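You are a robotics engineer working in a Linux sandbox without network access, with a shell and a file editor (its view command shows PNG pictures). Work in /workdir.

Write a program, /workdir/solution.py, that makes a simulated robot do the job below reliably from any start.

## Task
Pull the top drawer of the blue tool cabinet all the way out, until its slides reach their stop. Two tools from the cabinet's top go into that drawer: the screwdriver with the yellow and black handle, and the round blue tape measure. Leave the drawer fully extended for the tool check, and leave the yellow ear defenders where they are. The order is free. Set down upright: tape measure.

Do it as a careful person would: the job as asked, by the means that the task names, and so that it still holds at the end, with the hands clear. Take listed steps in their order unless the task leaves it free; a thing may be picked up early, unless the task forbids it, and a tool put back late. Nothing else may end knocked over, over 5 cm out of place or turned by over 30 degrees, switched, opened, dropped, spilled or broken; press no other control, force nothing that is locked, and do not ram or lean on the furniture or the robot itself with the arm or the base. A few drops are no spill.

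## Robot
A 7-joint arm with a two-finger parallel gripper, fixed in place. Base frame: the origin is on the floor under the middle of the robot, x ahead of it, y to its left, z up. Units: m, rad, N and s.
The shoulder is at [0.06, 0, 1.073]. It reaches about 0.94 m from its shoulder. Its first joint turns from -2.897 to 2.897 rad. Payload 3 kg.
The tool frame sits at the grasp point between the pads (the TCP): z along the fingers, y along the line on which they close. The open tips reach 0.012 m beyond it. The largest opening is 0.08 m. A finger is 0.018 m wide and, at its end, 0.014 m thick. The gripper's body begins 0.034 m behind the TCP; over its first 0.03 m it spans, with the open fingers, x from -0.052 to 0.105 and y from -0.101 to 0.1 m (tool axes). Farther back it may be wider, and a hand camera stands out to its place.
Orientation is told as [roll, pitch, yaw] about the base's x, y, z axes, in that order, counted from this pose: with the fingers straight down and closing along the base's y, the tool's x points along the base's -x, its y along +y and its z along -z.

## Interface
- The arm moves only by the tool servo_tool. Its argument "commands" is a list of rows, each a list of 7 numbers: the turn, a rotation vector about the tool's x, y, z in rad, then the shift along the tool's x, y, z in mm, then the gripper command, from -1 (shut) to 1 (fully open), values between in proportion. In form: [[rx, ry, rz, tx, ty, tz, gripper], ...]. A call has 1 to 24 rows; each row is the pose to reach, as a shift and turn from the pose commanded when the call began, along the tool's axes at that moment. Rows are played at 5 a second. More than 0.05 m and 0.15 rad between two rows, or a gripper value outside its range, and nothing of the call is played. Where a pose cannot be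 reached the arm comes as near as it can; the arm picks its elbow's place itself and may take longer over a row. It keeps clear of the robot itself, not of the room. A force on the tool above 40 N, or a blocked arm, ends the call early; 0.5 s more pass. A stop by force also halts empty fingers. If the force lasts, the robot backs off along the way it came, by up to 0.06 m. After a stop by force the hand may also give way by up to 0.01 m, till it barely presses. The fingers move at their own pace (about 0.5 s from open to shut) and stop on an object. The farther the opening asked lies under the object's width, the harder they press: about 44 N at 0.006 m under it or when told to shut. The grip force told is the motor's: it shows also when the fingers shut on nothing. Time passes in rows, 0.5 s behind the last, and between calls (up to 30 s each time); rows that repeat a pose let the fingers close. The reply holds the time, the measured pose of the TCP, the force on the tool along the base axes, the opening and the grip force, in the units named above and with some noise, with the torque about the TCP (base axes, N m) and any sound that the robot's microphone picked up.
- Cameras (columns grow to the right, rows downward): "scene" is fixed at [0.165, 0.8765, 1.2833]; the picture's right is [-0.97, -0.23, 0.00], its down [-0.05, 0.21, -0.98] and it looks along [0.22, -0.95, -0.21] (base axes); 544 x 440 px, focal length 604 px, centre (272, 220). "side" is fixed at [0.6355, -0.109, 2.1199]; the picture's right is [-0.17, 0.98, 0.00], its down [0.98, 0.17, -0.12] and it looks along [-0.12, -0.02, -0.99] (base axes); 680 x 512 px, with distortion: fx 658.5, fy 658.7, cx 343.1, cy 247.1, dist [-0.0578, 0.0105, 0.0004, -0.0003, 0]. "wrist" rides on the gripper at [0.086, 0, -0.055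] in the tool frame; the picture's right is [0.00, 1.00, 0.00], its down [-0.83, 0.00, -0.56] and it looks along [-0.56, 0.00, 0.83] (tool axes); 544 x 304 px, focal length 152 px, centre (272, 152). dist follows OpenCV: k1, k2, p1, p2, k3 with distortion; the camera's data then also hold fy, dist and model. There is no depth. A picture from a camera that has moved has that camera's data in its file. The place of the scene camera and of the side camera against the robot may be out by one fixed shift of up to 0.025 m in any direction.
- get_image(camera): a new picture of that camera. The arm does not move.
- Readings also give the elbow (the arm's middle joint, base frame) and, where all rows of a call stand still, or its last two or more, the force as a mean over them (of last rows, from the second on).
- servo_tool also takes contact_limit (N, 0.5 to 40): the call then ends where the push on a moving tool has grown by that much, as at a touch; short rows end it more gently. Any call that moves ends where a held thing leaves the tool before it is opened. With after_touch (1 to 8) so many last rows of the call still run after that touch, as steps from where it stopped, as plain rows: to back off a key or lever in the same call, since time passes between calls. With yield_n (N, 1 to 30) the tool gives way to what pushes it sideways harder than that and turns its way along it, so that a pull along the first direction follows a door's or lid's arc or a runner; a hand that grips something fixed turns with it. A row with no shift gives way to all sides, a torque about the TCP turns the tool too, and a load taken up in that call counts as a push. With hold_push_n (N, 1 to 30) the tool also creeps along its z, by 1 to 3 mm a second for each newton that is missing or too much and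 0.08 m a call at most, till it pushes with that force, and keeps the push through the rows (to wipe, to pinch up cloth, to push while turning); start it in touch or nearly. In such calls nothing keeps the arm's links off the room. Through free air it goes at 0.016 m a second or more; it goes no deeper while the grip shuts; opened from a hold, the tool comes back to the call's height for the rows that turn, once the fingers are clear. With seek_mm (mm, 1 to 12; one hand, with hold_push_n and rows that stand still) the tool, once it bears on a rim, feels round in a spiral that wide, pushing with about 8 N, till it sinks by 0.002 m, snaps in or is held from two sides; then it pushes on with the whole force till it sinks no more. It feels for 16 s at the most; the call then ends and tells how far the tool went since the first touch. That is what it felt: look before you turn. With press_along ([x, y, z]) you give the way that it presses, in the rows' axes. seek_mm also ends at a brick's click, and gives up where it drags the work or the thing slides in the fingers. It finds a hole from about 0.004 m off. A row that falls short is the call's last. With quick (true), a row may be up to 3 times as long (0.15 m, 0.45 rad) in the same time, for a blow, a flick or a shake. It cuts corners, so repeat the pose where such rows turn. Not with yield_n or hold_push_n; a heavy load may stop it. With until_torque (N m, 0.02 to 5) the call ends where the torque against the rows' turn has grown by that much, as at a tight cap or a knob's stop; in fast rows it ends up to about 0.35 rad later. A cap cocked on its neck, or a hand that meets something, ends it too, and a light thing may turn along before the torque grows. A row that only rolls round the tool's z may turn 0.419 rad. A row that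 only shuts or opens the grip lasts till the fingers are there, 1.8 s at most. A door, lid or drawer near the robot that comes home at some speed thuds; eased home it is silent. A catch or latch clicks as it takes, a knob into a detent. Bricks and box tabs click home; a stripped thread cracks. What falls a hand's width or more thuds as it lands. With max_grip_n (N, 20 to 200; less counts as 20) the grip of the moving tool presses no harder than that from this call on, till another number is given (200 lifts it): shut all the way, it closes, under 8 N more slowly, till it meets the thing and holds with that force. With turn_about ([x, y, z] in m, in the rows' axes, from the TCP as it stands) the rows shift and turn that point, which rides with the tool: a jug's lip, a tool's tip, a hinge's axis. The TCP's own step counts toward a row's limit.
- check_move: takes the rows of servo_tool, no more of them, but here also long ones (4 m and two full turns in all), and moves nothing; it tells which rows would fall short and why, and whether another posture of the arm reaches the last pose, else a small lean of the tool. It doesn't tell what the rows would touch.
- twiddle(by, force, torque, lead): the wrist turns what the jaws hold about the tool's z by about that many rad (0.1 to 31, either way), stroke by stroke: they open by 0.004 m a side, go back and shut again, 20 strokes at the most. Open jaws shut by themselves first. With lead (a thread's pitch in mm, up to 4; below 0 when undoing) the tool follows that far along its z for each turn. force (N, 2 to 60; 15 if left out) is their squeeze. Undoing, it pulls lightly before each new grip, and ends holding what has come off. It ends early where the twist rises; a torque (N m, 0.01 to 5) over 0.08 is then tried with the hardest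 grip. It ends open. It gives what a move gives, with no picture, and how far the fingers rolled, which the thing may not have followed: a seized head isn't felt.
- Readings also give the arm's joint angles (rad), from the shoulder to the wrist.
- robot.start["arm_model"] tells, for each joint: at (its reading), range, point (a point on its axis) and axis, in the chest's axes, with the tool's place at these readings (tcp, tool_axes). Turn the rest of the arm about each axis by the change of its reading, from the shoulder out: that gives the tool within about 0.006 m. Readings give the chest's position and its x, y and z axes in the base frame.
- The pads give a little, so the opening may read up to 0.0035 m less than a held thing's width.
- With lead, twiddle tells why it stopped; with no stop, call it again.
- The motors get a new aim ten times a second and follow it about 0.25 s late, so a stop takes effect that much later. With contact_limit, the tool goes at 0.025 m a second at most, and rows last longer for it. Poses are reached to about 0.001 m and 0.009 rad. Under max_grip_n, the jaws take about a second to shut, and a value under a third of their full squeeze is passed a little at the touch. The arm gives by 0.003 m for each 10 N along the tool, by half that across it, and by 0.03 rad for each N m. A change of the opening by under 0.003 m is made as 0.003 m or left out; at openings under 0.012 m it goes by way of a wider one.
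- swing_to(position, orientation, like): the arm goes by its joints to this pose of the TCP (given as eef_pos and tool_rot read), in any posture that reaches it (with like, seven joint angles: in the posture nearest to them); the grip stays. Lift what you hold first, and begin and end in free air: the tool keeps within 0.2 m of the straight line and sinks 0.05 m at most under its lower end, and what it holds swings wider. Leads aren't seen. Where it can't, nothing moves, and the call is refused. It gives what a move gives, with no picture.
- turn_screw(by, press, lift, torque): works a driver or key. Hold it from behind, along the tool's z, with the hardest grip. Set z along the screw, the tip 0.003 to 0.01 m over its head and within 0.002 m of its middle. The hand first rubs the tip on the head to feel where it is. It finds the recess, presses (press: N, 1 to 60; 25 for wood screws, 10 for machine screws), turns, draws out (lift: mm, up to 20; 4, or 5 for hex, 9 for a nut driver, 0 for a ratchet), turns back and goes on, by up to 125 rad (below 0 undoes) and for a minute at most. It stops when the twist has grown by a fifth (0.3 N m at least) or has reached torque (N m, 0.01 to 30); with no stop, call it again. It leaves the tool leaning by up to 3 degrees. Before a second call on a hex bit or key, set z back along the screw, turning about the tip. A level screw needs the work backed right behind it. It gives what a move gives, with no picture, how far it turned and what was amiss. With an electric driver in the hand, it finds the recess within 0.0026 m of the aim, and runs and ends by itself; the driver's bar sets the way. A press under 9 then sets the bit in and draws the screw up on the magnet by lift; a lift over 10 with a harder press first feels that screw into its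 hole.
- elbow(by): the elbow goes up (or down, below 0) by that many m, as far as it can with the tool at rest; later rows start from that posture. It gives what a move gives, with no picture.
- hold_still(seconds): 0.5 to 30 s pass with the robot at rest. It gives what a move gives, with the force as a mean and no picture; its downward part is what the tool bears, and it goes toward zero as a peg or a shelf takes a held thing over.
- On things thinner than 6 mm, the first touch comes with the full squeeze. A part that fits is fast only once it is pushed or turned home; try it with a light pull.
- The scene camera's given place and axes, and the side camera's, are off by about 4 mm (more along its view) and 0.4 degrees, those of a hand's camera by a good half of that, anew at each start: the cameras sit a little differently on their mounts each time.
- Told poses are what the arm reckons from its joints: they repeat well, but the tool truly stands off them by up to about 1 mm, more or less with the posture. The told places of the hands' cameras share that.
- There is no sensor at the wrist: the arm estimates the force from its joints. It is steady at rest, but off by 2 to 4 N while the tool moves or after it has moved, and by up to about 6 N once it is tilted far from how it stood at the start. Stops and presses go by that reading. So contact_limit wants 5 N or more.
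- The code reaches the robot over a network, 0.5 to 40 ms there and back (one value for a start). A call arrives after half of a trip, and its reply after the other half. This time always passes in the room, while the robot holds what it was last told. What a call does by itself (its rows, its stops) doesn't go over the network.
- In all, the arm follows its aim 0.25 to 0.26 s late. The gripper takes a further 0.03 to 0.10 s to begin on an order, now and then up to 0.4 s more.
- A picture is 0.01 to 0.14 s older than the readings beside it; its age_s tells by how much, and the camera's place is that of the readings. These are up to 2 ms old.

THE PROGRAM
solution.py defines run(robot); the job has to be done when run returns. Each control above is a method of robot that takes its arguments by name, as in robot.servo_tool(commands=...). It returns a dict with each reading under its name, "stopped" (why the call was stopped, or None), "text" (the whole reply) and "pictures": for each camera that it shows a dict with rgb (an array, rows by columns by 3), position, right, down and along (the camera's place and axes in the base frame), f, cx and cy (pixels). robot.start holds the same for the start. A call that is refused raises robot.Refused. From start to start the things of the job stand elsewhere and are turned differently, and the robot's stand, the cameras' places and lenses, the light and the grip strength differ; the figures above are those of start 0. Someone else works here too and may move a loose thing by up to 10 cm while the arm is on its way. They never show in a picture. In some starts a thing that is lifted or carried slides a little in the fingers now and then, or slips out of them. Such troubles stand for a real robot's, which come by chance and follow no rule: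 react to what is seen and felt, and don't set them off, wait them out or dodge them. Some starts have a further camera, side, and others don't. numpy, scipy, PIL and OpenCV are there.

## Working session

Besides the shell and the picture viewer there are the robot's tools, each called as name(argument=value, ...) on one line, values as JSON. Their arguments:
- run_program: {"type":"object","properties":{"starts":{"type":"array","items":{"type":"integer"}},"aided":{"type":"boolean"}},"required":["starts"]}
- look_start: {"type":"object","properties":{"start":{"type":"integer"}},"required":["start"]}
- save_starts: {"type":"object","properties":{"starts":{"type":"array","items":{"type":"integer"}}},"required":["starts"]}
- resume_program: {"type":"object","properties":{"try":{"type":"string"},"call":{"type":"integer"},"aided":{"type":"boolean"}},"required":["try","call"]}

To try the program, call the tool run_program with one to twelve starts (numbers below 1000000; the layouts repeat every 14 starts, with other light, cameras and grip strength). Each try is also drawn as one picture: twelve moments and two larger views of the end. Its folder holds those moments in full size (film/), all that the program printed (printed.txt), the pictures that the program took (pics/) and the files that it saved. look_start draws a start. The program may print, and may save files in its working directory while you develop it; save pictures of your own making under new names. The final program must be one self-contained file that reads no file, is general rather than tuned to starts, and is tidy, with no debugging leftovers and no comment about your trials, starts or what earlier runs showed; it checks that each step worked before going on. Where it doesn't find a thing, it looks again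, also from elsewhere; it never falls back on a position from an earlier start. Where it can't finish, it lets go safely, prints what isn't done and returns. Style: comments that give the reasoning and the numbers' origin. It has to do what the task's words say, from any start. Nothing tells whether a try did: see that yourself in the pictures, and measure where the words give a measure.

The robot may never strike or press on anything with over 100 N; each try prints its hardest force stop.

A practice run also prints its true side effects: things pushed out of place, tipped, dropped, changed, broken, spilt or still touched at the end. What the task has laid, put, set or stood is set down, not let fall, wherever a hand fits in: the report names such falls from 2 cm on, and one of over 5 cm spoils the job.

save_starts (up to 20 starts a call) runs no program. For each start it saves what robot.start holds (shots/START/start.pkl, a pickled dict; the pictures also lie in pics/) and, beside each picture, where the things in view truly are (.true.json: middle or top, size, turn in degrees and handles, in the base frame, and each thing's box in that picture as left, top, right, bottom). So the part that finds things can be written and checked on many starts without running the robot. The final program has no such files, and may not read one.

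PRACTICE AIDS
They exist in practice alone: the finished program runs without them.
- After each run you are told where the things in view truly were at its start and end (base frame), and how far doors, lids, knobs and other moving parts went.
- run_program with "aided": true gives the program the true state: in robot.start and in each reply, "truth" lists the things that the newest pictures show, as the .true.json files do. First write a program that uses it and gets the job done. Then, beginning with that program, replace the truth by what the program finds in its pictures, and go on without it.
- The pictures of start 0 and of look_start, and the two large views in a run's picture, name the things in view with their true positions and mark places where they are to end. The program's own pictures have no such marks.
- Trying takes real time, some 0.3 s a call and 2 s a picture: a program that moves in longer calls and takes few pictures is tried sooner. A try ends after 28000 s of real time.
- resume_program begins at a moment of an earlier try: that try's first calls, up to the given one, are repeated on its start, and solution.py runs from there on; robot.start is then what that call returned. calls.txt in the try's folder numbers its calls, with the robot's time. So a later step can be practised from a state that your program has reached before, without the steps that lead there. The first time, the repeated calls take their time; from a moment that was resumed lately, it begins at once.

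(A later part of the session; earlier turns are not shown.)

run_program(starts=[100,101,102,103,104,105,106,107,108,109,110,111])

```text
start 100: the program ran to its end; ended at 185 s after 95 calls; force stops 0; side effects: none; picture: runs/012_start100/film.png
truly, at the start (base frame, m): top tool cabinet drawer middle [0.722, -0.227, 0.872], slid to 0.0 (shut 0.0, open 0.375); flat screwdriver middle [0.704, -0.466, 0.975], turned 61.0 degrees; tape measure middle [0.678, -0.179, 0.993], turned -28.0 degrees
truly, at the end (base frame, m): top tool cabinet drawer middle [0.457, 0.038, 0.872], slid to 0.3749 (shut 0.0, open 0.375); flat screwdriver middle [0.614, 0.104, 0.867], turned 135.0 degrees; top tool cabinet drawer inside top [0.52, -0.025, 0.852], turned -135.0 degrees; tape measure middle [0.487, 0.128, 0.886], turned -30.0 degrees; ear defenders middle [0.929, -0.159, 1.001], turned -25.0 degrees; cross screwdriver middle [0.492, -0.138, 0.867], turned 45.0 degrees
truly, parts that move: top tool cabinet drawer slides from 0 (shut) to 375 (open) mm: 0 at the start, 0 to 374.9 on the way, 374.9 at the end; second tool cabinet drawer slides from 0 (shut) to 375 (open) mm: 0 at the start, 0 to 0 on the way, 0 at the end; third tool cabinet drawer slides from 0 (shut) to 375 (open) mm: 0 at the start, 0 to 0 on the way, 0 at the end; fourth tool cabinet drawer slides from 0 (shut) to 375 (open) mm: 0 at the start, 0 to 0 on the way, 0 at the end
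  ] 2.2 dir [-0.131  0.    -0.991] at [ 1.305 -0.     9.914] lift 0.04 w 0.032 cost 6.8 tilt 8/8 from [-0.0665, -0.004, 0.9935, -2.8146] goal [0.2852, -0.0899, 0.8855, -2.883]
  #44 feel left 0.0012 {} [-0.105  0.442 -0.223  1.621  0.124  1.22   0.093]
  #45 shut 0.0319
  #49 stopped: stopped in row 7: the force on the tool changed by as much as was asked; the commanded pose now lies on the ro | at [0.4906, 0.127, 0.8949] F [-3.4, -1.7, -1.3] open 0.0319
  #49 feel left 0.0245 {'expected': 0.028} [0.213 0.056 0.054 2.503 0.14  0.677 0.672]
  #54 swing [ 0.07  -0.489 -0.005  2.365  0.     1.264  0.852] off 0.00
  #57 swing [ 0.281 -0.567 -0.346  2.393 -0.187  1.293 -0.358] off 0.03
  #60 swing [ 0.113  0.229 -0.454  1.325  0.098  1.609  0.461] off 0.09
  #63 swing [-0.113  0.225 -0.471  1.33   0.099  1.609 -0.571] off 0.07
    search ['ear  0.64', 'scre 0.10', 'scre 0.73', 'tape 0.58', 'tape 0.22 LYING']
#65 survey ext 0.3725 [ 0.627 -0.137] {'ear defenders': ([0.904, -0.204, 1.001], -19), 'screwdriver': ([0.675, -0.522, 0.975], 63), 'tape measure': ([0.486, 0.127, 0.885], -27)} contents 1625 cpu 36
  #66 swing [-0.644  0.668 -0.026  0.955 -0.091  1.372 -1.745] off 0.02
    fit screwdriver 0.70
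  #71 approach screwdriver [ 0.679 -0.521  0.975] corr [4.115 1.856 0.   ] -0.4 dir [-0.131 -0.119 -0.984] at [7.044 0.95  7.875] lift 0.04 w 0.032 cost 5.6 tilt 10/8 from [-0.3071, 0.2371, 0.9755, -1.2673] goal [0.1199, -0.1634, 0.8675, -0.0032]
  #73 feel left 0.0005 {} [-0.653  0.895 -0.028  0.967 -0.093  1.14  -1.721]
  #74 shut 0.0315
  #79 stopped: stopped in row 7: the force on the tool changed by as much as was asked; the commanded pose now lies on the ro | at [0.654, 0.0693, 0.8751] F [-3.1, -0.5, 0.1] open 0.0315
  #79 feel left 0.0247 {'expected': 0.028} [-0.173  0.417  0.304  2.091 -0.408  0.602 -1.925]
  #84 swing [-0.682 -0.616  0.618  2.347  0.347  1.328  0.546] off 0.05
  #87 swing [-0.604 -0.576  0.393  2.389  0.216  1.299 -0.721] off 0.02
  #90 swing [-0.497  0.216  0.276  1.323 -0.056  1.611  0.557] off 0.04
  #93 swing [-0.693  0.213  0.218  1.323 -0.045  1.614 -0.478] off 0.02
    search ['ear  0.63', 'scre 0.82', 'scre 0.20', 'tape 0.60', 'tape 0.22 LYING']
#95 survey ext 0.3725 [ 0.628 -0.137] {'ear defenders': ([0.905, -0.203, 1.001], -18), 'screwdriver': ([0.661, 0.062, 0.867], 138), 'tape measure': ([0.486, 0.127, 0.885], -27)} contents 2124 cpu 48
Done: the drawer is out at its stop, with the screwdriver and the upright tape measure in it.

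start 101: the program ran to its end; ended at 319 s after 180 calls; force stops 0; side effects: none; picture: runs/012_start101/film.png
truly, at the start (base frame, m): top tool cabinet drawer middle [0.722, 0.268, 0.872], slid to 0.0 (shut 0.0, open 0.375); flat screwdriver middle [0.822, 0.023, 0.975], turned -133.0 degrees; tape measure middle [0.624, 0.169, 0.993], turned -129.0 degrees
truly, at the end (base frame, m): top tool cabinet drawer middle [0.457, 0.533, 0.872], slid to 0.3749 (shut 0.0, open 0.375); flat screwdriver middle [0.587, 0.531, 0.867], turned -60.0 degrees; top tool cabinet drawer inside top [0.521, 0.469, 0.852], turned -135.0 degrees; tape measure middle [0.356, 0.277, 0.886], turned -150.0 degrees; cross screwdriver middle [0.443, 0.406, 0.867], turned 45.0 degrees; cross screwdriver middle [0.492, 0.356, 0.867], turned 45.0 degrees; cross screwdriver middle [0.393, 0.455, 0.867], turned 45.0 degrees
truly, parts that move: top tool cabinet drawer slides from 0 (shut) to 375 (open) mm: 0 at the start, 0 to 374.9 on the way, 374.9 at the end; second tool cabinet drawer slides from 0 (shut) to 375 (open) mm: 0 at the start, 0 to 0 on the way, 0 at the end; third tool cabinet drawer slides from 0 (shut) to 375 (open) mm: 0 at the start, 0 to 0 on the way, 0 at the end; fourth tool cabinet drawer slides from 0 (shut) to 375 (open) mm: 0 at the start, 0 to 0 on the way, 0 at the end
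 0.101  0.421  1.754 -0.045  1.297 -0.393] off 0.05
  #129 swing [ 0.281  0.215  0.208  1.321 -0.044  1.607  0.874] off 0.03
  #132 swing [-0.016  0.145  0.126  1.412 -0.016  1.585 -0.675] off 0.13
  #135 swing [ 0.047 -0.764  0.639  2.454  0.435  1.363  0.447] off 0.00
  #138 refused the robot refused a call (it found no way there; nothing moved)
  #139 refused the robot refused a call (it found no way there; nothing moved)
  #140 swing [ 0.342 -0.456  0.394  2.334  0.18   1.241 -0.93 ] off 0.00
    search ['ear  0.40', 'scre 0.00', 'scre 0.80', 'tape 0.14', 'tape -0.20 LYING', 'tape 0.38']
#142 survey ext 0.3745 [0.631 0.359] {'ear defenders': ([0.974, 0.158, 1.001], -24), 'screwdriver': ([0.826, 0.12, 0.975], -127), 'tape measure': ([0.357, 0.277, 0.885], -149)} contents 1406 cpu 65
  #143 swing [ 0.091  0.569  0.035  1.122  0.08   1.36  -0.812] off 0.03
    fit screwdriver 0.68
  #148 approach screwdriver [0.825 0.119 0.975] corr [-0.813 -1.031  0.   ] 1.3 dir [-0.131  0.    -0.991] at [6.653 0.    4.957] lift 0.04 w 0.032 cost 4.0 tilt 8/8 from [-0.3075, 0.0325, 0.9755, 1.7281] goal [0.21, -0.105, 0.8675, 2.8809]
  #150 feel left 0.0002 {} [ 0.096  0.756  0.047  1.203  0.072  1.096 -0.841]
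  #151 shut 0.0326
  #156 stopped: stopped in row 7: the force on the tool changed by as much as was asked; the commanded pose now lies on the ro | at [0.56, 0.5763, 0.8723] F [-0.2, -0.1, 2.2] open 0.0328
  #156 feel left 0.0248 {'expected': 0.028} [ 0.607  0.92   0.33   1.237 -0.161  0.981 -1.192]
  #161 swing [ 0.628  0.098  0.232  1.754 -0.021  1.293  0.476] off 0.02
  #164 swing [ 0.541  0.094  0.223  1.758 -0.017  1.29  -0.412] off 0.02
  #167 swing [ 0.435  0.209  0.024  1.323 -0.005  1.607  0.853] off 0.02
  #170 swing [ 0.138  0.147 -0.044  1.408  0.007  1.588 -0.693] off 0.04
  #173 swing [ 0.044 -0.768  0.641  2.454  0.436  1.367  0.44 ] off 0.01
  #176 refused the robot refused a call (it found no way there; nothing moved)
  #177 refused the robot refused a call (it found no way there; nothing moved)
  #178 swing [ 0.028 -0.541  0.651  2.323  0.328  1.279 -1.058] off 0.03
    search ['ear  0.41', 'scre 0.83', 'scre 0.00', 'tape 0.13', 'tape -0.14 LYING', 'tape 0.39']
#180 survey ext 0.3745 [0.631 0.359] {'ear defenders': ([0.974, 0.157, 1.001], -25), 'screwdriver': ([0.557, 0.583, 0.867], -63), 'tape measure': ([0.357, 0.277, 0.885], -151)} contents 1429 cpu 79
Done: the drawer is out at its stop, with the screwdriver and the upright tape measure in it.

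start 102: the program ran to its end; ended at 187 s after 96 calls; force stops 0; side effects: none; picture: runs/012_start102/film.png
truly, at the start (base frame, m): top tool cabinet drawer middle [0.621, 0.4, 0.872], slid to 0.0 (shut 0.0, open 0.375); flat screwdriver middle [0.581, 0.249, 0.975], turned 119.0 degrees; tape measure middle [0.809, 0.195, 0.993], turned 147.0 degrees
truly, at the end (base frame, m): top tool cabinet drawer middle [0.246, 0.4, 0.872], slid to 0.375 (shut 0.0, open 0.375); flat screwdriver middle [0.296, 0.58, 0.867], turned -180.0 degrees; top tool cabinet drawer inside top [0.336, 0.4, 0.852], turned -90.0 degrees; tape measure middle [0.219, 0.464, 0.886], turned -180.0 degrees; ear defenders middle [0.788, 0.55, 1.001], turned 20.0 degrees
truly, parts that move: top tool cabinet drawer slides from 0 (shut) to 375 (open) mm: 0 at the start, 0 to 375 on the way, 375 at the end; second tool cabinet drawer slides from 0 (shut) to 375 (open) mm: 0 at the start, 0 to 0 on the way, 0 at the end; third tool cabinet drawer slides from 0 (shut) to 375 (open) mm: 0 at the start, 0 to 0 on the way, 0 at the end; fourth tool cabinet drawer slides from 0 (shut) to 375 (open) mm: 0 at the start, 0 to 0 on the way, 0 at the end
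993] corr [0.927 0.295 0.   ] 0.4 dir [-0.259  0.    -0.966] at [2.588 0.    9.659] lift 0.04 w 0.032 cost 8.3 tilt 15/15 from [-0.3211, 0.2058, 0.9935, -0.5308] goal [0.2699, -0.0594, 0.8855, 0.0025]
  #44 feel left 0.0007 {} [ 0.468  0.703 -0.248  1.286 -0.033  0.986 -2.302]
  #45 shut 0.0319
  #50 stopped: stopped in row 7: the force on the tool changed by as much as was asked; the commanded pose now lies on the ro | at [0.2181, 0.4626, 0.8961] F [1.6, -1.8, -3.0] open 0.0319
  #50 feel left 0.0260 {'expected': 0.028} [ 1.075  0.112  0.195  2.463 -0.532  0.552 -1.426]
  #55 swing [ 0.618 -0.459  0.389  2.304  0.178  1.269  0.525] off 0.01
  #58 swing [ 0.709 -0.424  0.154  2.304  0.063  1.255 -0.742] off 0.02
  #61 swing [ 0.627  0.204  0.098  1.333 -0.017  1.602  0.724] off 0.10
  #64 swing [ 0.312  0.255  0.058  1.26  -0.01   1.63  -0.808] off 0.06
    search ['ear  0.47', 'scre -0.25', 'scre 0.78', 'tape 0.56', 'tape 0.00 LYING']
#66 survey ext 0.3745 [0.49  0.401] {'ear defenders': ([0.8, 0.499, 1.001], 20), 'screwdriver': ([0.61, 0.195, 0.975], 119), 'tape measure': ([0.22, 0.464, 0.885], -177)} contents 1894 cpu 32
  #67 swing [ 0.246  0.07   0.11   1.822 -0.012  1.251 -1.714] off 0.11
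    fit screwdriver 0.71
  #72 approach screwdriver [0.609 0.196 0.975] corr [-0.271  1.272  0.   ] -0.4 dir [ 0.  0. -1.] at [6. 0. 2.] lift 0.04 w 0.032 cost 4.0 tilt 0/0 from [-0.1196, 0.2046, 0.9755, -1.0742] goal [0.1351, -0.1797, 0.8675, 0.0023]
  #74 feel left 0.0006 {} [ 0.347  0.208  0.005  2.051  0.002  0.883 -1.712]
  #75 shut 0.0328
  #80 stopped: stopped in row 7: the force on the tool changed by as much as was asked; the commanded pose now lies on the ro | at [0.3498, 0.5809, 0.8705] F [2.3, 0.8, 0.7] open 0.0323
  #80 feel left 0.0260 {'expected': 0.028} [ 0.803  0.585  0.333  1.815 -0.257  0.787 -1.878]
  #85 swing [ 0.293 -0.546  0.651  2.297  0.333  1.307  0.389] off 0.02
  #88 swing [ 0.473 -0.449  0.353  2.302  0.162  1.267 -0.833] off 0.04
  #91 swing [ 0.461  0.213  0.295  1.328 -0.063  1.609  0.75 ] off 0.06
  #94 swing [ 0.154  0.258  0.253  1.264 -0.061  1.627 -0.785] off 0.01
    search ['ear  0.48', 'scre 0.79', 'scre 0.05', 'tape 0.57', 'tape 0.01 LYING']
#96 survey ext 0.3745 [0.49  0.401] {'ear defenders': ([0.8, 0.497, 1.001], 20), 'screwdriver': ([0.357, 0.579, 0.867], -178), 'tape measure': ([0.22, 0.464, 0.885], -177)} contents 1917 cpu 43
Done: the drawer is out at its stop, with the screwdriver and the upright tape measure in it.

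start 103: the program ran to its end; ended at 77 s after 48 calls; force stops 0; side effects: none; picture: runs/012_start103/film.png
truly, at the start (base frame, m): top tool cabinet drawer middle [0.671, 0.3, 0.872], slid to 0.0 (shut 0.0, open 0.375); flat screwdriver middle [0.777, 0.054, 0.975], turned 27.0 degrees; tape measure middle [0.605, 0.228, 0.993], turned -72.0 degrees
truly, at the end (base frame, m): top tool cabinet drawer middle [0.299, 0.3, 0.872], slid to 0.3723 (shut 0.0, open 0.375); flat screwdriver middle [0.777, 0.054, 0.975], turned 27.0 degrees; top tool cabinet drawer inside top [0.389, 0.3, 0.852], turned -90.0 degrees; tape measure middle [0.605, 0.228, 0.993], turned -72.0 degrees; cross screwdriver middle [0.309, 0.2, 0.867], turned 90.0 degrees
truly, parts that move: top tool cabinet drawer slides from 0 (shut) to 375 (open) mm: 0 at the start, 0 to 374.8 on the way, 372.3 at the end; second tool cabinet drawer slides from 0 (shut) to 375 (open) mm: 0 at the start, 0 to 0 on the way, 0 at the end; third tool cabinet drawer slides from 0 (shut) to 375 (open) mm: 0 at the start, 0 to 0 on the way, 0 at the end; fourth tool cabinet drawer slides from 0 (shut) to 375 (open) mm: 0 at the start, 0 to 0 on the way, 0 at the end
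ow 7: the force on the tool changed by as much as was asked; the commanded pose now lies on the ro | at [0.1343, 0.3595, 0.9154] F [1.5, -3.5, -2.5] open 0.0239
  #21 feel left 0.0197 {'limit': 12, 'expected': 0.021} [ 0.836  0.688  1.086  2.534 -1.485  2.203 -1.723]
  #25 stopped: stopped in row 1: the arm was blocked; the commanded pose is now the measured one | at [0.0932, 0.3585, 0.9149] F [1.0, -2.2, -1.4] open 0.0799
Setback: the arm did not get where it was sent (stopped in row 1: the arm was blocked; the commanded pose is now the measured one); looking again.
  #26 stopped: stopped in row 1: the arm was blocked; the commanded pose is now the measured one | at [0.0938, 0.3586, 0.9145] F [0.5, -2.1, -1.3] open 0.0799
Setback: the arm did not get where it was sent (stopped in row 1: the arm was blocked; the commanded pose is now the measured one); looking again.
Setback: the arm did not get where it was sent (None); looking again.
Setback: the arm did not get where it was sent (None); looking again.
Setback: the arm did not get where it was sent (None); looking again.
Setback: the arm did not get where it was sent (None); looking again.
Setback: the arm did not get where it was sent (None); looking again.
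Setback: the arm did not get where it was sent (None); looking again.
Setback: the arm did not get where it was sent (None); looking again.
Setback: the arm did not get where it was sent (None); looking again.
Setback: the arm did not get where it was sent (None); looking again.
Setback: the arm did not get where it was sent (None); looking again.
Setback: the arm did not get where it was sent (None); looking again.
Setback: the arm did not get where it was sent (None); looking again.
Setback: the arm did not get where it was sent (None); looking again.
Setback: the arm did not get where it was sent (None); looking again.
Setback: the arm did not get where it was sent (None); looking again.
Setback: the arm did not get where it was sent (None); looking again.
Setback: the arm did not get where it was sent (None); looking again.
Setback: the arm did not get where it was sent (None); looking again.
Setback: the arm did not get where it was sent (None); looking again.
Setback: the arm did not get where it was sent (None); looking again.
Setback: the arm did not get where it was sent (None); looking again.
Stopped: the arm did not get where it was sent (None).
Not done: the tape measure is not upright in the drawer; the screwdriver is not in the drawer.

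start 104: the program ran to its end; ended at 177 s after 95 calls; force stops 0; side effects: none; picture: runs/012_start104/film.png
truly, at the start (base frame, m): top tool cabinet drawer middle [0.521, 0.5, 0.872], slid to 0.0 (shut 0.0, open 0.375); flat screwdriver middle [0.641, 0.431, 0.975], turned 24.0 degrees; tape measure middle [0.502, 0.575, 0.993], turned -142.0 degrees
truly, at the end (base frame, m): top tool cabinet drawer middle [0.146, 0.5, 0.872], slid to 0.375 (shut 0.0, open 0.375); flat screwdriver middle [0.17, 0.628, 0.867], turned 136.0 degrees; top tool cabinet drawer inside top [0.236, 0.5, 0.852], turned -90.0 degrees; tape measure middle [0.333, 0.679, 0.886], turned 180.0 degrees; ear defenders middle [0.729, 0.65, 1.001], turned 20.0 degrees
truly, parts that move: top tool cabinet drawer slides from 0 (shut) to 375 (open) mm: 0 at the start, 0 to 375 on the way, 375 at the end; second tool cabinet drawer slides from 0 (shut) to 375 (open) mm: 0 at the start, 0 to 0 on the way, 0 at the end; third tool cabinet drawer slides from 0 (shut) to 375 (open) mm: 0 at the start, 0 to 0 on the way, 0 at the end; fourth tool cabinet drawer slides from 0 (shut) to 375 (open) mm: 0 at the start, 0 to 0 on the way, 0 at the end
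3] corr [ 1.05  -1.621  0.   ] -7.2 dir [-0.259  0.    -0.966] at [ 2.588 -0.     9.659] lift 0.04 w 0.032 cost 4.7 tilt 15/15 from [-0.111, -0.0744, 0.9935, 0.6011] goal [0.0599, -0.1808, 0.8855, -0.003]
  #44 feel left 0.0011 {} [ 0.946  0.469 -0.023  1.665 -0.103  0.766  0.393]
  #45 shut 0.032
  #49 stopped: stopped in row 8: the force on the tool changed by as much as was asked; the commanded pose now lies on the ro | at [0.3292, 0.6787, 0.895] F [-0.7, -1.1, -2.5] open 0.032
  #49 feel left 0.0248 {'expected': 0.028} [ 1.295  0.719 -0.073  1.499 -0.264  0.86   1.41 ]
  #54 swing [ 1.515 -0.311 -0.187  2.203 -0.058  1.246  0.571] off 0.01
  #57 swing [ 1.552 -0.286 -0.375  2.162 -0.103  1.25  -0.74 ] off 0.03
  #60 swing [ 0.97   0.597 -0.419  0.768  0.243  1.813  0.288] off 0.03
  #63 swing [ 0.695  0.606 -0.03   0.714  0.017  1.824 -0.506] off 0.03
    search ['ear  0.51', 'scre -0.15', 'scre 0.79', 'tape 0.33', 'tape 0.00 LYING']
#65 survey ext 0.3750 [0.392 0.498] {'ear defenders': ([0.746, 0.603, 1.001], 19), 'screwdriver': ([0.586, 0.407, 0.975], 23), 'tape measure': ([0.334, 0.683, 0.886], -177)} contents 1959 cpu 31
  #66 swing [ 0.806  0.372 -0.188  1.412  0.072  1.365  0.209] off 0.06
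    fit screwdriver 0.74
  #71 approach screwdriver [0.588 0.407 0.975] corr [ 1.563 -0.312  0.   ] 0.0 dir [ 0.  0. -1.] at [6. 0. 2.] lift 0.04 w 0.032 cost 3.9 tilt 0/0 from [-0.196, 0.0924, 0.9755, -2.7361] goal [0.1799, -0.0894, 0.8675, -0.7882]
  #73 feel left 0.0003 {} [ 0.817  0.473 -0.192  1.663  0.105  1.018  0.175]
  #74 shut 0.0328
  #79 stopped: stopped in row 7: the force on the tool changed by as much as was asked; the commanded pose now lies on the ro | at [0.2078, 0.5922, 0.8697] F [0.1, -1.3, 1.2] open 0.0328
  #79 feel left 0.0252 {'expected': 0.028} [ 1.124  0.468  0.209  1.991 -0.147  0.693 -0.937]
  #84 swing [ 0.867 -0.328  0.391  2.196  0.131  1.253  0.415] off 0.01
  #87 swing [ 0.935 -0.271  0.182  2.164  0.052  1.241 -0.871] off 0.00
  #90 swing [0.759 0.565 0.003 0.78  0.    1.792 0.368] off 0.01
  #93 swing [ 0.637  0.606  0.089  0.712 -0.051  1.822 -0.482] off 0.09
    search ['ear  0.53', 'scre 0.73', 'scre 0.01', 'tape 0.35', 'tape 0.00 LYING']
#95 survey ext 0.3750 [0.392 0.499] {'ear defenders': ([0.746, 0.603, 1.001], 18), 'screwdriver': ([0.213, 0.587, 0.867], 137), 'tape measure': ([0.334, 0.683, 0.885], -176)} contents 2141 cpu 41
Done: the drawer is out at its stop, with the screwdriver and the upright tape measure in it.

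start 105: the program ran to its end; ended at 185 s after 95 calls; force stops 0; side effects: none; picture: runs/012_start105/film.png
truly, at the start (base frame, m): top tool cabinet drawer middle [0.671, 0.35, 0.872], slid to 0.0 (shut 0.0, open 0.375); flat screwdriver middle [0.85, 0.174, 0.975], turned -2.0 degrees; tape measure middle [0.699, 0.269, 0.993], turned 101.0 degrees
truly, at the end (base frame, m): top tool cabinet drawer middle [0.296, 0.35, 0.872], slid to 0.375 (shut 0.0, open 0.375); flat screwdriver middle [0.36, 0.53, 0.867], turned 15.0 degrees; top tool cabinet drawer inside top [0.386, 0.35, 0.852], turned -90.0 degrees; tape measure middle [0.466, 0.47, 0.886], turned 0.0 degrees; ear defenders middle [0.801, 0.5, 1.001], turned 20.0 degrees
truly, parts that move: top tool cabinet drawer slides from 0 (shut) to 375 (open) mm: 0 at the start, 0 to 375 on the way, 375 at the end; second tool cabinet drawer slides from 0 (shut) to 375 (open) mm: 0 at the start, 0 to 0 on the way, 0 at the end; third tool cabinet drawer slides from 0 (shut) to 375 (open) mm: 0 at the start, 0 to 0 on the way, 0 at the end; fourth tool cabinet drawer slides from 0 (shut) to 375 (open) mm: 0 at the start, 0 to 0 on the way, 0 at the end
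8 0.993] corr [-0.625  1.562  0.   ] 0.9 dir [ 0.  0. -1.] at [-0. -0. 10.] lift 0.04 w 0.032 cost 4.5 tilt 0/0 from [-0.1587, 0.0815, 0.9935, -1.3684] goal [0.075, -0.1201, 0.8855, 3.1408]
  #44 feel left 0.0005 {} [ 0.794  0.562 -0.499  1.52   0.281  1.131 -1.534]
  #45 shut 0.0319
  #49 stopped: stopped in row 7: the force on the tool changed by as much as was asked; the commanded pose now lies on the ro | at [0.4671, 0.4703, 0.8955] F [-1.0, -1.8, -1.0] open 0.0319
  #49 feel left 0.0250 {'expected': 0.028} [ 1.407  0.52  -0.588  1.93   0.389  0.803  0.613]
  #54 swing [ 1.363 -0.511 -0.387  2.346 -0.197  1.279  0.686] off 0.01
  #57 swing [ 1.473 -0.543 -0.637  2.297 -0.323  1.309 -0.578] off 0.04
  #60 swing [ 1.016  0.278 -0.524  1.267  0.136  1.634  0.52 ] off 0.04
  #63 swing [ 0.466  0.417 -0.305  1.037  0.122  1.702 -0.981] off 0.01
    search ['ear  0.55', 'scre -0.25', 'scre 0.66', 'tape 0.51', 'tape 0.02 LYING']
#65 survey ext 0.3745 [0.541 0.35 ] {'ear defenders': ([0.816, 0.448, 1.001], 19), 'screwdriver': ([0.79, 0.176, 0.975], -3), 'tape measure': ([0.467, 0.469, 0.885], 0)} contents 1736 cpu 30
  #66 swing [ 0.445  0.552 -0.29   1.18   0.12   1.306 -2.902] off 0.01
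    fit screwdriver 0.76
  #71 approach screwdriver [0.79  0.177 0.975] corr [0.625 1.562 0.   ] -0.0 dir [ 0.131 -0.    -0.991] at [5.347 0.    4.957] lift 0.04 w 0.032 cost 5.8 tilt 8/8 from [-0.2491, 0.1728, 0.9755, 3.0871] goal [0.24, -0.1646, 0.8675, -2.8796]
  #73 feel left 0.0007 {} [ 0.442  0.691 -0.269  1.347  0.157  1.    -2.92 ]
  #74 shut 0.0329
  #79 stopped: stopped in row 7: the force on the tool changed by as much as was asked; the commanded pose now lies on the ro | at [0.3063, 0.516, 0.8723] F [-3.5, -2.5, 2.2] open 0.0329
  #79 feel left 0.0248 {'expected': 0.028} [ 1.119  0.342  0.016  2.201 -0.211  0.525 -2.091]
  #84 swing [ 0.457 -0.508  0.375  2.346  0.192  1.276  0.337] off 0.01
  #87 swing [ 0.522 -0.428  0.166  2.306  0.068  1.258 -0.92 ] off 0.01
  #90 swing [ 0.522  0.244  0.091  1.276 -0.021  1.621  0.606] off 0.09
  #93 swing [ 0.243  0.407  0.028  1.035 -0.016  1.702 -0.913] off 0.03
    search ['ear  0.55', 'scre 0.73', 'scre 0.03', 'tape 0.51', 'tape 0.01 LYING']
#95 survey ext 0.3745 [0.541 0.35 ] {'ear defenders': ([0.816, 0.449, 1.001], 19), 'screwdriver': ([0.301, 0.515, 0.867], 12), 'tape measure': ([0.467, 0.47, 0.885], 0)} contents 1605 cpu 40
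Done: the drawer is out at its stop, with the screwdriver and the upright tape measure in it.

start 106: the program ran to its end; ended at 306 s after 159 calls; force stops 0; side effects: none; picture: runs/012_start106/film.png
truly, at the start (base frame, m): top tool cabinet drawer middle [0.671, 0.35, 0.872], slid to 0.0 (shut 0.0, open 0.375); flat screwdriver middle [0.574, 0.16, 0.975], turned 90.0 degrees; tape measure middle [0.681, 0.178, 0.993], turned -147.0 degrees
truly, at the end (base frame, m): top tool cabinet drawer middle [0.296, 0.35, 0.872], slid to 0.3749 (shut 0.0, open 0.375); flat screwdriver middle [0.345, 0.488, 0.867], turned -175.0 degrees; top tool cabinet drawer inside top [0.386, 0.35, 0.852], turned -90.0 degrees; tape measure middle [0.253, 0.574, 0.886], turned -15.0 degrees; ear defenders middle [0.724, 0.5, 1.001], turned 20.0 degrees
truly, parts that move: top tool cabinet drawer slides from 0 (shut) to 375 (open) mm: 0 at the start, 0 to 374.9 on the way, 374.9 at the end; second tool cabinet drawer slides from 0 (shut) to 375 (open) mm: 0 at the start, 0 to 0 on the way, 0 at the end; third tool cabinet drawer slides from 0 (shut) to 375 (open) mm: 0 at the start, 0 to 0 on the way, 0 at the end; fourth tool cabinet drawer slides from 0 (shut) to 375 (open) mm: 0 at the start, 0 to 0 on the way, 0 at the end
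  0.188] off 0.03
  #115 swing [ 0.265 -0.464  0.382  2.309  0.178  1.271 -1.014] off 0.00
  #118 swing [ 0.34   0.255  0.316  1.274 -0.077  1.625  0.644] off 0.07
  #121 swing [ 0.047  0.421  0.319  1.033 -0.126  1.709 -0.853] off 0.02
    search ['ear  0.57', 'scre 0.81', 'scre -0.03', 'tape 0.45', 'tape -0.13 LYING']
#123 survey ext 0.3745 [0.54  0.349] {'ear defenders': ([0.737, 0.453, 1.001], 23), 'screwdriver': ([0.405, 0.491, 0.867], -174), 'tape measure': ([0.253, 0.574, 0.885], -18)} contents 2048 cpu 57
Setback: the arm has no way to get there; looking again.
  #124 swing [ 0.119 -0.613  0.642  2.339  0.363  1.332  0.188] off 0.02
  #127 swing [ 0.265 -0.468  0.38   2.316  0.18   1.265 -1.018] off 0.01
  #130 swing [ 0.335  0.248  0.319  1.285 -0.075  1.618  0.642] off 0.07
  #133 swing [ 0.045  0.419  0.321  1.037 -0.129  1.707 -0.853] off 0.03
    search ['ear  0.56', 'scre 0.81', 'scre 0.01', 'tape 0.43', 'tape -0.14 LYING']
#135 survey ext 0.3745 [0.54  0.349] {'ear defenders': ([0.737, 0.451, 1.001], 22), 'screwdriver': ([0.405, 0.492, 0.867], -174), 'tape measure': ([0.253, 0.574, 0.885], -17)} contents 2168 cpu 66
Setback: the arm has no way to get there; looking again.
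  #136 swing [ 0.127 -0.609  0.637  2.337  0.356  1.332  0.194] off 0.02
  #139 swing [ 0.253 -0.464  0.391  2.307  0.182  1.274 -1.019] off 0.01
  #142 swing [ 0.351  0.246  0.3    1.285 -0.072  1.618  0.642] off 0.06
  #145 swing [ 0.059  0.415  0.3    1.038 -0.122  1.705 -0.857] off 0.00
    search ['ear  0.54', 'scre 0.80', 'scre -0.04', 'tape 0.43', 'tape -0.15 LYING']
#147 survey ext 0.3745 [0.54 0.35] {'ear defenders': ([0.738, 0.453, 1.001], 23), 'screwdriver': ([0.405, 0.492, 0.867], -174), 'tape measure': ([0.253, 0.574, 0.885], -18)} contents 2131 cpu 75
Setback: the arm has no way to get there; looking again.
  #148 swing [ 0.119 -0.613  0.642  2.337  0.363  1.33   0.185] off 0.02
  #151 swing [ 0.271 -0.463  0.377  2.309  0.175  1.271 -1.016] off 0.01
  #154 swing [ 0.349  0.253  0.304  1.274 -0.073  1.627  0.641] off 0.06
  #157 swing [ 0.052  0.417  0.307  1.037 -0.12   1.705 -0.859] off 0.01
    search ['ear  0.57', 'scre 0.81', 'scre 0.01', 'tape 0.44', 'tape -0.15 LYING']
#159 survey ext 0.3745 [0.54 0.35] {'ear defenders': ([0.738, 0.452, 1.001], 22), 'screwdriver': ([0.405, 0.492, 0.867], -174), 'tape measure': ([0.253, 0.574, 0.885], -18)} contents 2202 cpu 84
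Done: the drawer is out at its stop, with the screwdriver and the upright tape measure in it.

start 107: the program ran to its end; ended at 251 s after 129 calls; force stops 0; side effects: none; picture: runs/012_start107/film.png
truly, at the start (base frame, m): top tool cabinet drawer middle [0.671, 0.4, 0.872], slid to 0.0 (shut 0.0, open 0.375); flat screwdriver middle [0.65, 0.334, 0.975], turned 78.0 degrees; tape measure middle [0.851, 0.098, 0.993], turned 164.0 degrees
truly, at the end (base frame, m): top tool cabinet drawer middle [0.296, 0.4, 0.872], slid to 0.375 (shut 0.0, open 0.375); flat screwdriver middle [0.324, 0.594, 0.867], turned 151.0 degrees; top tool cabinet drawer inside top [0.386, 0.4, 0.852], turned -90.0 degrees; tape measure middle [0.483, 0.446, 0.886], turned -180.0 degrees
truly, parts that move: top tool cabinet drawer slides from 0 (shut) to 375 (open) mm: 0 at the start, 0 to 375 on the way, 375 at the end; second tool cabinet drawer slides from 0 (shut) to 375 (open) mm: 0 at the start, 0 to 0 on the way, 0 at the end; third tool cabinet drawer slides from 0 (shut) to 375 (open) mm: 0 at the start, 0 to 0 on the way, 0 at the end; fourth tool cabinet drawer slides from 0 (shut) to 375 (open) mm: 0 at the start, 0 to 0 on the way, 0 at the end
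 -1.327  0.   ] 1.8 dir [-0.259  0.    -0.966] at [2.588 0.    9.659] lift 0.06 w 0.032 cost 8.4 tilt 15/15 from [-0.3089, 0.3038, 0.9935, -0.2839] goal [0.0599, -0.0448, 0.8855, -0.0006]
  #77 feel left 0.0006 {} [ 0.572  0.841 -0.661  1.216  0.449  0.988  0.229]
  #78 shut 0.0321
  #83 stopped: stopped in row 8: the force on the tool changed by as much as was asked; the commanded pose now lies on the ro | at [0.4795, 0.4457, 0.8948] F [-0.4, 1.1, -1.5] open 0.0319
  #83 feel left 0.0247 {'expected': 0.028} [ 1.435  0.445 -0.597  2.119  0.087  0.485  0.829]
  #88 swing [ 1.47  -0.379 -0.435  2.232 -0.168  1.257  0.724] off 0.05
  #91 swing [ 1.555 -0.407 -0.661  2.201 -0.251  1.278 -0.565] off 0.04
  #94 swing [ 1.094  0.447 -0.649  1.061  0.264  1.714  0.532] off 0.02
  #97 swing [ 0.527  0.518 -0.333  0.881  0.164  1.766 -0.911] off 0.01
    search ['ear  0.43', 'scre -0.12', 'scre 0.76', 'tape 0.44', 'tape -0.16 LYING']
#99 survey ext 0.3750 [0.541 0.401] {'ear defenders': ([0.937, 0.502, 1.001], 19), 'screwdriver': ([0.639, 0.274, 0.975], 79), 'tape measure': ([0.484, 0.449, 0.885], -173)} contents 2308 cpu 48
  #100 swing [ 0.674  0.279 -0.26   1.553  0.072  1.319 -0.974] off 0.02
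    fit screwdriver 0.76
  #105 approach screwdriver [0.638 0.276 0.975] corr [-0.175  1.534  0.   ] -1.3 dir [ 0.  0. -1.] at [6. 0. 2.] lift 0.04 w 0.032 cost 5.2 tilt 0/0 from [-0.0968, 0.1252, 0.9755, -1.7916] goal [0.165, -0.1652, 0.8675, -0.5257]
  #107 feel left 0.0009 {} [ 0.649  0.391 -0.22   1.794  0.105  0.967 -0.97 ]
  #108 shut 0.0328
  #113 stopped: stopped in row 7: the force on the tool changed by as much as was asked; the commanded pose now lies on the ro | at [0.3708, 0.5683, 0.8695] F [2.1, -1.4, 1.3] open 0.0328
  #113 feel left 0.0250 {'expected': 0.028} [ 0.984  0.555  0.093  1.829 -0.073  0.764 -1.503]
  #118 swing [ 0.742 -0.347  0.202  2.234  0.073  1.248  0.518] off 0.03
  #121 swing [ 0.819 -0.314 -0.023  2.211 -0.003  1.246 -0.773] off 0.02
  #124 swing [ 0.806  0.389 -0.211  1.07   0.079  1.693  0.62 ] off 0.08
  #127 swing [ 0.351  0.504 -0.033  0.88   0.019  1.761 -0.85 ] off 0.03
    search ['ear  0.44', 'scre 0.78', 'scre 0.05', 'tape 0.47', 'tape -0.20']
#129 survey ext 0.3750 [0.541 0.401] {'ear defenders': ([0.936, 0.502, 1.001], 20), 'screwdriver': ([0.378, 0.564, 0.867], 152), 'tape measure': ([0.484, 0.448, 0.885], -175)} contents 2142 cpu 59
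Done: the drawer is out at its stop, with the screwdriver and the upright tape measure in it.

start 108: the program ran to its end; ended at 323 s after 172 calls; force stops 0; side effects: none; picture: runs/012_start108/film.png
truly, at the start (base frame, m): top tool cabinet drawer middle [0.671, 0.35, 0.872], slid to 0.0 (shut 0.0, open 0.375); flat screwdriver middle [0.697, 0.315, 0.975], turned 15.0 degrees; tape measure middle [0.871, 0.214, 0.993], turned 126.0 degrees
truly, at the end (base frame, m): top tool cabinet drawer middle [0.296, 0.35, 0.872], slid to 0.3748 (shut 0.0, open 0.375); flat screwdriver middle [0.362, 0.498, 0.867], turned 75.0 degrees; top tool cabinet drawer inside top [0.386, 0.35, 0.852], turned -90.0 degrees; tape measure middle [0.466, 0.516, 0.886], turned 180.0 degrees; ear defenders middle [0.724, 0.502, 1.001], turned 19.0 degrees
truly, parts that move: top tool cabinet drawer slides from 0 (shut) to 375 (open) mm: 0 at the start, 0 to 375 on the way, 374.8 at the end; second tool cabinet drawer slides from 0 (shut) to 375 (open) mm: 0 at the start, 0 to 0 on the way, 0 at the end; third tool cabinet drawer slides from 0 (shut) to 375 (open) mm: 0 at the start, 0 to 0 on the way, 0 at the end; fourth tool cabinet drawer slides from 0 (shut) to 375 (open) mm: 0 at the start, 0 to 0 on the way, 0 at the end
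asure': ([0.468, 0.521, 0.885], -176)} contents 2142 cpu 59
  #119 swing [ 0.042  0.365  0.534  1.473 -0.188  1.36   0.342] off 0.03
    fit screwdriver 0.74
  #124 approach screwdriver [0.64  0.3   0.975] corr [ 1.238 -0.892  0.   ] 0.4 dir [ 0.  0. -1.] at [6. 0. 2.] lift 0.04 w 0.032 cost 4.3 tilt 0/0 from [-0.0987, 0.0522, 0.9755, -2.8927] goal [0.21, -0.09, 0.8675, 2.8767]
  #126 feel left 0.0004 {} [ 0.056  0.471  0.483  1.724 -0.246  1.009  0.372]
  #127 shut 0.0
Setback: the screwdriver is not between the jaws; looking again.
  #132 swing [ 0.447 -0.504  0.387  2.339  0.192  1.281  0.34 ] off 0.01
  #135 swing [ 0.522 -0.428  0.166  2.306  0.075  1.257 -0.922] off 0.01
  #138 swing [ 0.525  0.25   0.091  1.269 -0.019  1.623  0.611] off 0.09
  #141 swing [ 0.246  0.408  0.028  1.033 -0.014  1.698 -0.909] off 0.03
    search ['ear  0.51', 'scre -0.15', 'scre 0.66', 'tape 0.42', 'tape -0.15 LYING']
#143 survey ext 0.3750 [0.541 0.352] {'ear defenders': ([0.739, 0.455, 1.001], 22), 'screwdriver': ([0.626, 0.385, 0.975], 7), 'tape measure': ([0.468, 0.52, 0.885], -179)} contents 1815 cpu 69
  #144 swing [ 0.801  0.321 -0.218  1.513  0.009  1.199  0.478] off 0.04
    fit screwdriver 0.68
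  #149 approach screwdriver [0.626 0.384 0.975] corr [ 0.607 -0.804  0.   ] 1.3 dir [ 0.131 -0.    -0.991] at [5.739 0.    1.983] lift 0.11 w 0.032 cost 5.1 tilt 8/8 from [-0.0855, -0.0323, 0.9755, -3.0026] goal [0.1948, -0.0902, 0.8675, -1.8363]
  #151 feel left 0.0007 {} [ 0.764  0.464 -0.183  1.709  0.031  0.859  0.438]
  #152 shut 0.033
  #156 stopped: stopped in row 7: the force on the tool changed by as much as was asked; the commanded pose now lies on the ro | at [0.3477, 0.4461, 0.8699] F [0.5, -1.9, 1.9] open 0.033
  #156 feel left 0.0254 {'expected': 0.028} [ 0.983  0.25   0.014  2.381  0.11   0.387 -0.412]
  #161 swing [ 0.721 -0.469  0.159  2.344  0.075  1.265  0.449] off 0.02
  #164 swing [ 0.883 -0.428 -0.147  2.309 -0.059  1.257 -0.801] off 0.03
  #167 swing [ 0.719  0.25  -0.148  1.272  0.042  1.621  0.576] off 0.10
  #170 swing [ 0.291  0.408 -0.038  1.033  0.016  1.7   -0.922] off 0.04
    search ['ear  0.53', 'scre 0.69', 'scre -0.07', 'tape 0.44', 'tape -0.15 LYING']
#172 survey ext 0.3750 [0.541 0.352] {'ear defenders': ([0.738, 0.455, 1.001], 21), 'screwdriver': ([0.346, 0.44, 0.867], 76), 'tape measure': ([0.468, 0.521, 0.885], -178)} contents 2000 cpu 81
Done: the drawer is out at its stop, with the screwdriver and the upright tape measure in it.

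start 109: the program ran to its end; ended at 184 s after 102 calls; force stops 0; side effects: none; picture: runs/012_start109/film.png
truly, at the start (base frame, m): top tool cabinet drawer middle [0.722, 0.126, 0.872], slid to 0.0 (shut 0.0, open 0.375); flat screwdriver middle [0.671, 0.142, 0.975], turned -148.0 degrees; tape measure middle [0.745, -0.183, 0.993], turned 93.0 degrees
truly, at the end (base frame, m): top tool cabinet drawer middle [0.457, 0.392, 0.872], slid to 0.3749 (shut 0.0, open 0.375); flat screwdriver middle [0.606, 0.409, 0.867], turned -60.0 degrees; top tool cabinet drawer inside top [0.52, 0.328, 0.852], turned -135.0 degrees; tape measure middle [0.354, 0.137, 0.886], turned -150.0 degrees; ear defenders middle [0.924, 0.136, 1.001], turned -25.0 degrees
truly, parts that move: top tool cabinet drawer slides from 0 (shut) to 375 (open) mm: 0 at the start, 0 to 374.9 on the way, 374.9 at the end; second tool cabinet drawer slides from 0 (shut) to 375 (open) mm: 0 at the start, 0 to 0 on the way, 0 at the end; third tool cabinet drawer slides from 0 (shut) to 375 (open) mm: 0 at the start, 0 to 0 on the way, 0 at the end; fourth tool cabinet drawer slides from 0 (shut) to 375 (open) mm: 0 at the start, 0 to 0 on the way, 0 at the end
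3] corr [ 0.353 -0.311  0.   ] 0.9 dir [ 0.259 -0.    -0.966] at [-2.588 -0.     9.659] lift 0.04 w 0.032 cost 8.1 tilt 15/15 from [-0.366, 0.2038, 0.9935, -0.7489] goal [0.135, 0.2557, 0.8855, 1.3122]
  #51 feel left 0.0006 {} [-0.15   0.646 -0.25   1.314  0.405  1.325  1.051]
  #52 shut 0.0319
  #57 stopped: stopped in row 7: the force on the tool changed by as much as was asked; the commanded pose now lies on the ro | at [0.3566, 0.1381, 0.896] F [-1.2, -2.3, -2.7] open 0.0319
  #57 feel left 0.0258 {'expected': 0.028} [ 0.309 -0.195  0.14   2.77   0.017  0.826 -0.099]
  #62 swing [ 0.311 -0.164  0.379  2.046  0.063  1.255  0.663] off 0.05
  #65 swing [ 0.332 -0.173  0.208  2.065  0.04   1.246 -0.656] off 0.02
  #68 swing [ 0.145  0.485 -0.03   0.911  0.012  1.749  0.517] off 0.03
  #71 swing [ 0.014  0.447  0.045  0.972 -0.019  1.719 -0.342] off 0.04
    search ['ear  0.54', 'scre -0.19', 'scre 0.84', 'tape 0.40', 'tape -0.08 ONEND']
#73 survey ext 0.3745 [0.628 0.217] {'ear defenders': ([0.899, 0.091, 1.001], -23), 'screwdriver': ([0.722, 0.174, 0.975], -148), 'tape measure': ([0.354, 0.138, 0.885], -151)} contents 1555 cpu 35
  #74 swing [ 0.215  0.396  0.051  1.368 -0.019  1.375 -0.291] off 0.05
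    fit screwdriver 0.75
  #79 approach screwdriver [0.722 0.172 0.975] corr [ 0.24  -1.442  0.   ] -1.3 dir [ 0.  0. -1.] at [6. 0. 2.] lift 0.04 w 0.032 cost 2.9 tilt 0/0 from [-0.0983, -0.0357, 0.9755, 1.3204] goal [0.2102, -0.1354, 0.8675, 2.8815]
  #81 feel left 0.0006 {} [ 0.248  0.485  0.003  1.634 -0.003  1.023 -0.276]
  #82 shut 0.0329
  #86 stopped: stopped in row 7: the force on the tool changed by as much as was asked; the commanded pose now lies on the ro | at [0.5782, 0.4563, 0.869] F [0.0, -3.1, 1.8] open 0.0329
  #86 feel left 0.0245 {'expected': 0.028} [ 0.456  0.698  0.316  1.623 -0.267  0.862 -1.218]
  #91 swing [ 0.258 -0.194  0.421  2.072  0.084  1.243  0.644] off 0.01
  #94 swing [ 0.295 -0.192  0.237  2.082  0.052  1.244 -0.67 ] off 0.06
  #97 swing [0.115 0.461 0.009 0.949 0.    1.733 0.517] off 0.01
  #100 swing [-0.012  0.433  0.079  0.993 -0.033  1.716 -0.339] off 0.08
    search ['ear  0.54', 'scre 0.80', 'scre 0.02', 'tape 0.42', 'tape 0.00']
#102 survey ext 0.3750 [0.628 0.217] {'ear defenders': ([0.899, 0.092, 1.001], -23), 'screwdriver': ([0.574, 0.461, 0.867], -63), 'tape measure': ([0.354, 0.138, 0.885], -151)} contents 1642 cpu 45
Done: the drawer is out at its stop, with the screwdriver and the upright tape measure in it.

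start 110: the program ran to its end; ended at 355 s after 194 calls; force stops 0; side effects: none; picture: runs/012_start110/film.png
truly, at the start (base frame, m): top tool cabinet drawer middle [0.35, -0.621, 0.872], slid to 0.0 (shut 0.0, open 0.375); flat screwdriver middle [0.182, -0.661, 0.975], turned 65.0 degrees; tape measure middle [0.197, -0.837, 0.993], turned 4.0 degrees
truly, at the end (base frame, m): top tool cabinet drawer middle [0.35, -0.251, 0.872], slid to 0.3702 (shut 0.0, open 0.375); flat screwdriver middle [0.472, -0.297, 0.867], turned 75.0 degrees; top tool cabinet drawer inside top [0.35, -0.341, 0.852], turned -180.0 degrees; tape measure middle [0.561, -0.39, 0.886], turned -60.0 degrees; cross screwdriver middle [0.25, -0.401, 0.867], turned 0.0 degrees
truly, parts that move: top tool cabinet drawer slides from 0 (shut) to 375 (open) mm: 0 at the start, 0 to 374.9 on the way, 370.2 at the end; second tool cabinet drawer slides from 0 (shut) to 375 (open) mm: 0 at the start, 0 to 0 on the way, 0 at the end; third tool cabinet drawer slides from 0 (shut) to 375 (open) mm: 0 at the start, 0 to 0 on the way, 0 at the end; fourth tool cabinet drawer slides from 0 (shut) to 375 (open) mm: 0 at the start, 0 to 0 on the way, 0 at the end
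.3 dir [ 0.  0. -1.] at [ 6. -0.  2.] lift 0.11 w 0.032 cost 6.5 tilt 0/0 from [-0.2238, 0.1959, 0.9755, -0.4621] goal [0.135, -0.1047, 0.8675, -0.2609]
  #143 feel left 0.0009 {} [-1.21   0.637 -0.297  1.417  0.194  1.115  0.492]
  #144 shut 0.033
  #149 stopped: stopped in row 8: the force on the tool changed by as much as was asked; the commanded pose now lies on the ro | at [0.4577, -0.3518, 0.8692] F [0.3, 0.2, 0.6] open 0.0328
  #149 feel left 0.0247 {'expected': 0.028} [-0.717  0.278 -0.007  2.293  0.     0.572  1.114]
  #154 swing [-0.71  -0.532 -0.016  2.398 -0.009  1.274  0.85 ] off 0.02
  #157 swing [-0.501 -0.614 -0.358  2.424 -0.211  1.306 -0.347] off 0.01
  #160 swing [-0.642  0.182 -0.485  1.384  0.082  1.597  0.452] off 0.03
  #163 swing [-0.857  0.197 -0.532  1.372  0.105  1.604 -0.59 ] off 0.01
    search ['ear  0.51', 'scre 0.80', 'scre 0.19', 'tape -0.43 LYING', 'tape 0.45']
#165 survey ext 0.3705 [ 0.351 -0.492] {'ear defenders': ([0.452, -0.873, 1.001], -70), 'screwdriver': ([0.456, -0.358, 0.867], 76), 'tape measure': ([0.313, -0.581, 0.993], 0)} contents 1645 cpu 73
  #166 swing [-0.955  0.194 -0.283  1.679  0.187  1.237 -1.283] off 0.06
    fit tape measure 0.66
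  #171 approach tape measure [ 0.315 -0.58   0.993] corr [1.25 1.23 0.  ] 0.9 dir [ 0.131 -0.    -0.991] at [-1.305  0.     9.914] lift 0.04 w 0.032 cost 4.1 tilt 8/8 from [-0.0871, 0.0365, 0.9935, -1.562] goal [0.1051, -0.21, 0.8855, -2.6171]
  #173 feel left 0.0007 {} [-1.004  0.297 -0.199  1.871  0.223  0.939 -1.328]
  #174 shut 0.032
  #178 stopped: stopped in row 8: the force on the tool changed by as much as was asked; the commanded pose now lies on the ro | at [0.5606, -0.387, 0.8957] F [0.3, -0.3, -2.3] open 0.032
  #178 feel left 0.0253 {'expected': 0.028} [-0.529  0.433 -0.126  1.993  0.003  0.602  0.396]
  #183 swing [-0.723 -0.531 -0.005  2.398 -0.002  1.274  0.843] off 0.01
  #186 swing [-0.501 -0.616 -0.358  2.424 -0.208  1.304 -0.353] off 0.01
  #189 swing [-0.642  0.183 -0.485  1.384  0.082  1.597  0.452] off 0.03
  #192 swing [-0.855  0.194 -0.532  1.377  0.099  1.6   -0.588] off 0.01
    search ['ear  0.51', 'scre 0.80', 'scre 0.16', 'tape 0.50', 'tape -0.10 LYING']
#194 survey ext 0.3705 [ 0.351 -0.492] {'ear defenders': ([0.452, -0.874, 1.001], -70), 'screwdriver': ([0.456, -0.358, 0.867], 76), 'tape measure': ([0.562, -0.391, 0.885], -59)} contents 1651 cpu 87
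Done: the drawer is out at its stop, with the screwdriver and the upright tape measure in it.

start 111: the program ran to its end; ended at 875 s after 489 calls; force stops 1, the hardest at 40 N; side effects: none; picture: runs/012_start111/film.png
truly, at the start (base frame, m): top tool cabinet drawer middle [0.621, 0.35, 0.872], slid to 0.0 (shut 0.0, open 0.375); flat screwdriver middle [0.75, 0.169, 0.975], turned 174.0 degrees; tape measure middle [0.591, 0.346, 0.993], turned 39.0 degrees
truly, at the end (base frame, m): top tool cabinet drawer middle [0.279, 0.35, 0.872], slid to 0.3418 (shut 0.0, open 0.375); flat screwdriver middle [0.75, 0.169, 0.975], turned 174.0 degrees; top tool cabinet drawer inside top [0.369, 0.35, 0.852], turned -90.0 degrees; tape measure middle [0.591, 0.346, 0.993], turned 39.0 degrees; cross screwdriver middle [0.359, 0.25, 0.867], turned 90.0 degrees; cross screwdriver middle [0.289, 0.25, 0.867], turned 90.0 degrees; cross screwdriver middle [0.429, 0.25, 0.867], turned 90.0 degrees
truly, parts that move: top tool cabinet drawer slides from 0 (shut) to 375 (open) mm: 0 at the start, 0 to 342.1 on the way, 341.8 at the end; second tool cabinet drawer slides from 0 (shut) to 375 (open) mm: 0 at the start, 0 to 0 on the way, 0 at the end; third tool cabinet drawer slides from 0 (shut) to 375 (open) mm: 0 at the start, 0 to 0 on the way, 0 at the end; fourth tool cabinet drawer slides from 0 (shut) to 375 (open) mm: 0 at the start, 0 to 0 on the way, 0 at the end
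n row 4: the force on the tool changed by as much as was asked; the commanded pose now lies on the ro | at [0.1121, 0.4668, 0.9165] F [-8.6, -1.6, 5.3] open 0.0239
  #459 stopped: stopped in row 4: the force on the tool changed by as much as was asked; the commanded pose now lies on the ro | at [0.1088, 0.4668, 0.9165] F [-7.2, -1.0, 5.7] open 0.0239
  #460 stopped: stopped in row 3: the force on the tool changed by as much as was asked; the commanded pose now lies on the ro | at [0.1088, 0.4668, 0.9165] F [-7.0, -0.7, 5.0] open 0.0239
  #460 feel left 0.0401 {'limit': 12, 'expected': 0.021} [ 0.796  0.874  1.134  2.431 -1.96   2.267  1.133]
Setback: the drawer's stop was not felt; looking again.
  #464 swing [ 1.145 -0.567 -0.124  2.421 -0.07   1.286  0.665] off 0.05
  #467 swing [ 0.962 -0.546 -0.148  2.403 -0.08   1.279 -0.712] off 0.02
#469 survey ext 0.3435 [0.494 0.347] {'ear defenders': ([0.884, 0.449, 1.001], 22), 'screwdriver': ([0.813, 0.161, 0.975], 173), 'tape measure': ([0.592, 0.344, 0.993], 42)} contents 13112 cpu 47
  #470 refused the robot refused a call (it found no way there; nothing moved)
  #471 swing [ 0.253  0.723  2.032  2.396 -1.899  2.32   0.501] off 0.05
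  #475 feel left 0.0012 {} [ 0.752  0.874  1.14   2.45  -1.998  2.255  1.117]
  #476 shut 0.0239
  #478 stopped: stopped in row 3: the force on the tool changed by as much as was asked; the commanded pose now lies on the ro | at [0.1193, 0.4672, 0.9164] F [-7.3, -0.9, 4.9] open 0.0239
  #479 stopped: stopped in row 4: the force on the tool changed by as much as was asked; the commanded pose now lies on the ro | at [0.1182, 0.4671, 0.9165] F [-5.8, -0.6, 4.0] open 0.0239
  #480 stopped: stopped in row 4: the force on the tool changed by as much as was asked; the commanded pose now lies on the ro | at [0.1179, 0.4671, 0.9165] F [-6.3, -1.5, 3.5] open 0.0239
  #480 feel left 0.0477 {'limit': 12, 'expected': 0.021} [ 0.773  0.859  1.131  2.442 -1.97   2.244  1.129]
Setback: the drawer's stop was not felt; looking again.
  #484 swing [ 1.143 -0.567 -0.122  2.421 -0.072  1.286  0.668] off 0.05
  #487 swing [ 1.215 -0.579 -0.354  2.4   -0.199  1.299 -0.607] off 0.02
#489 survey ext 0.3435 [0.494 0.347] {'ear defenders': ([0.884, 0.449, 1.001], 22), 'screwdriver': ([0.813, 0.161, 0.975], 173), 'tape measure': ([0.592, 0.344, 0.993], 42)} contents 13112 cpu 49
Not done: the drawer is not out at its stop; the tape measure is not upright in the drawer; the screwdriver is not in the drawer.
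```

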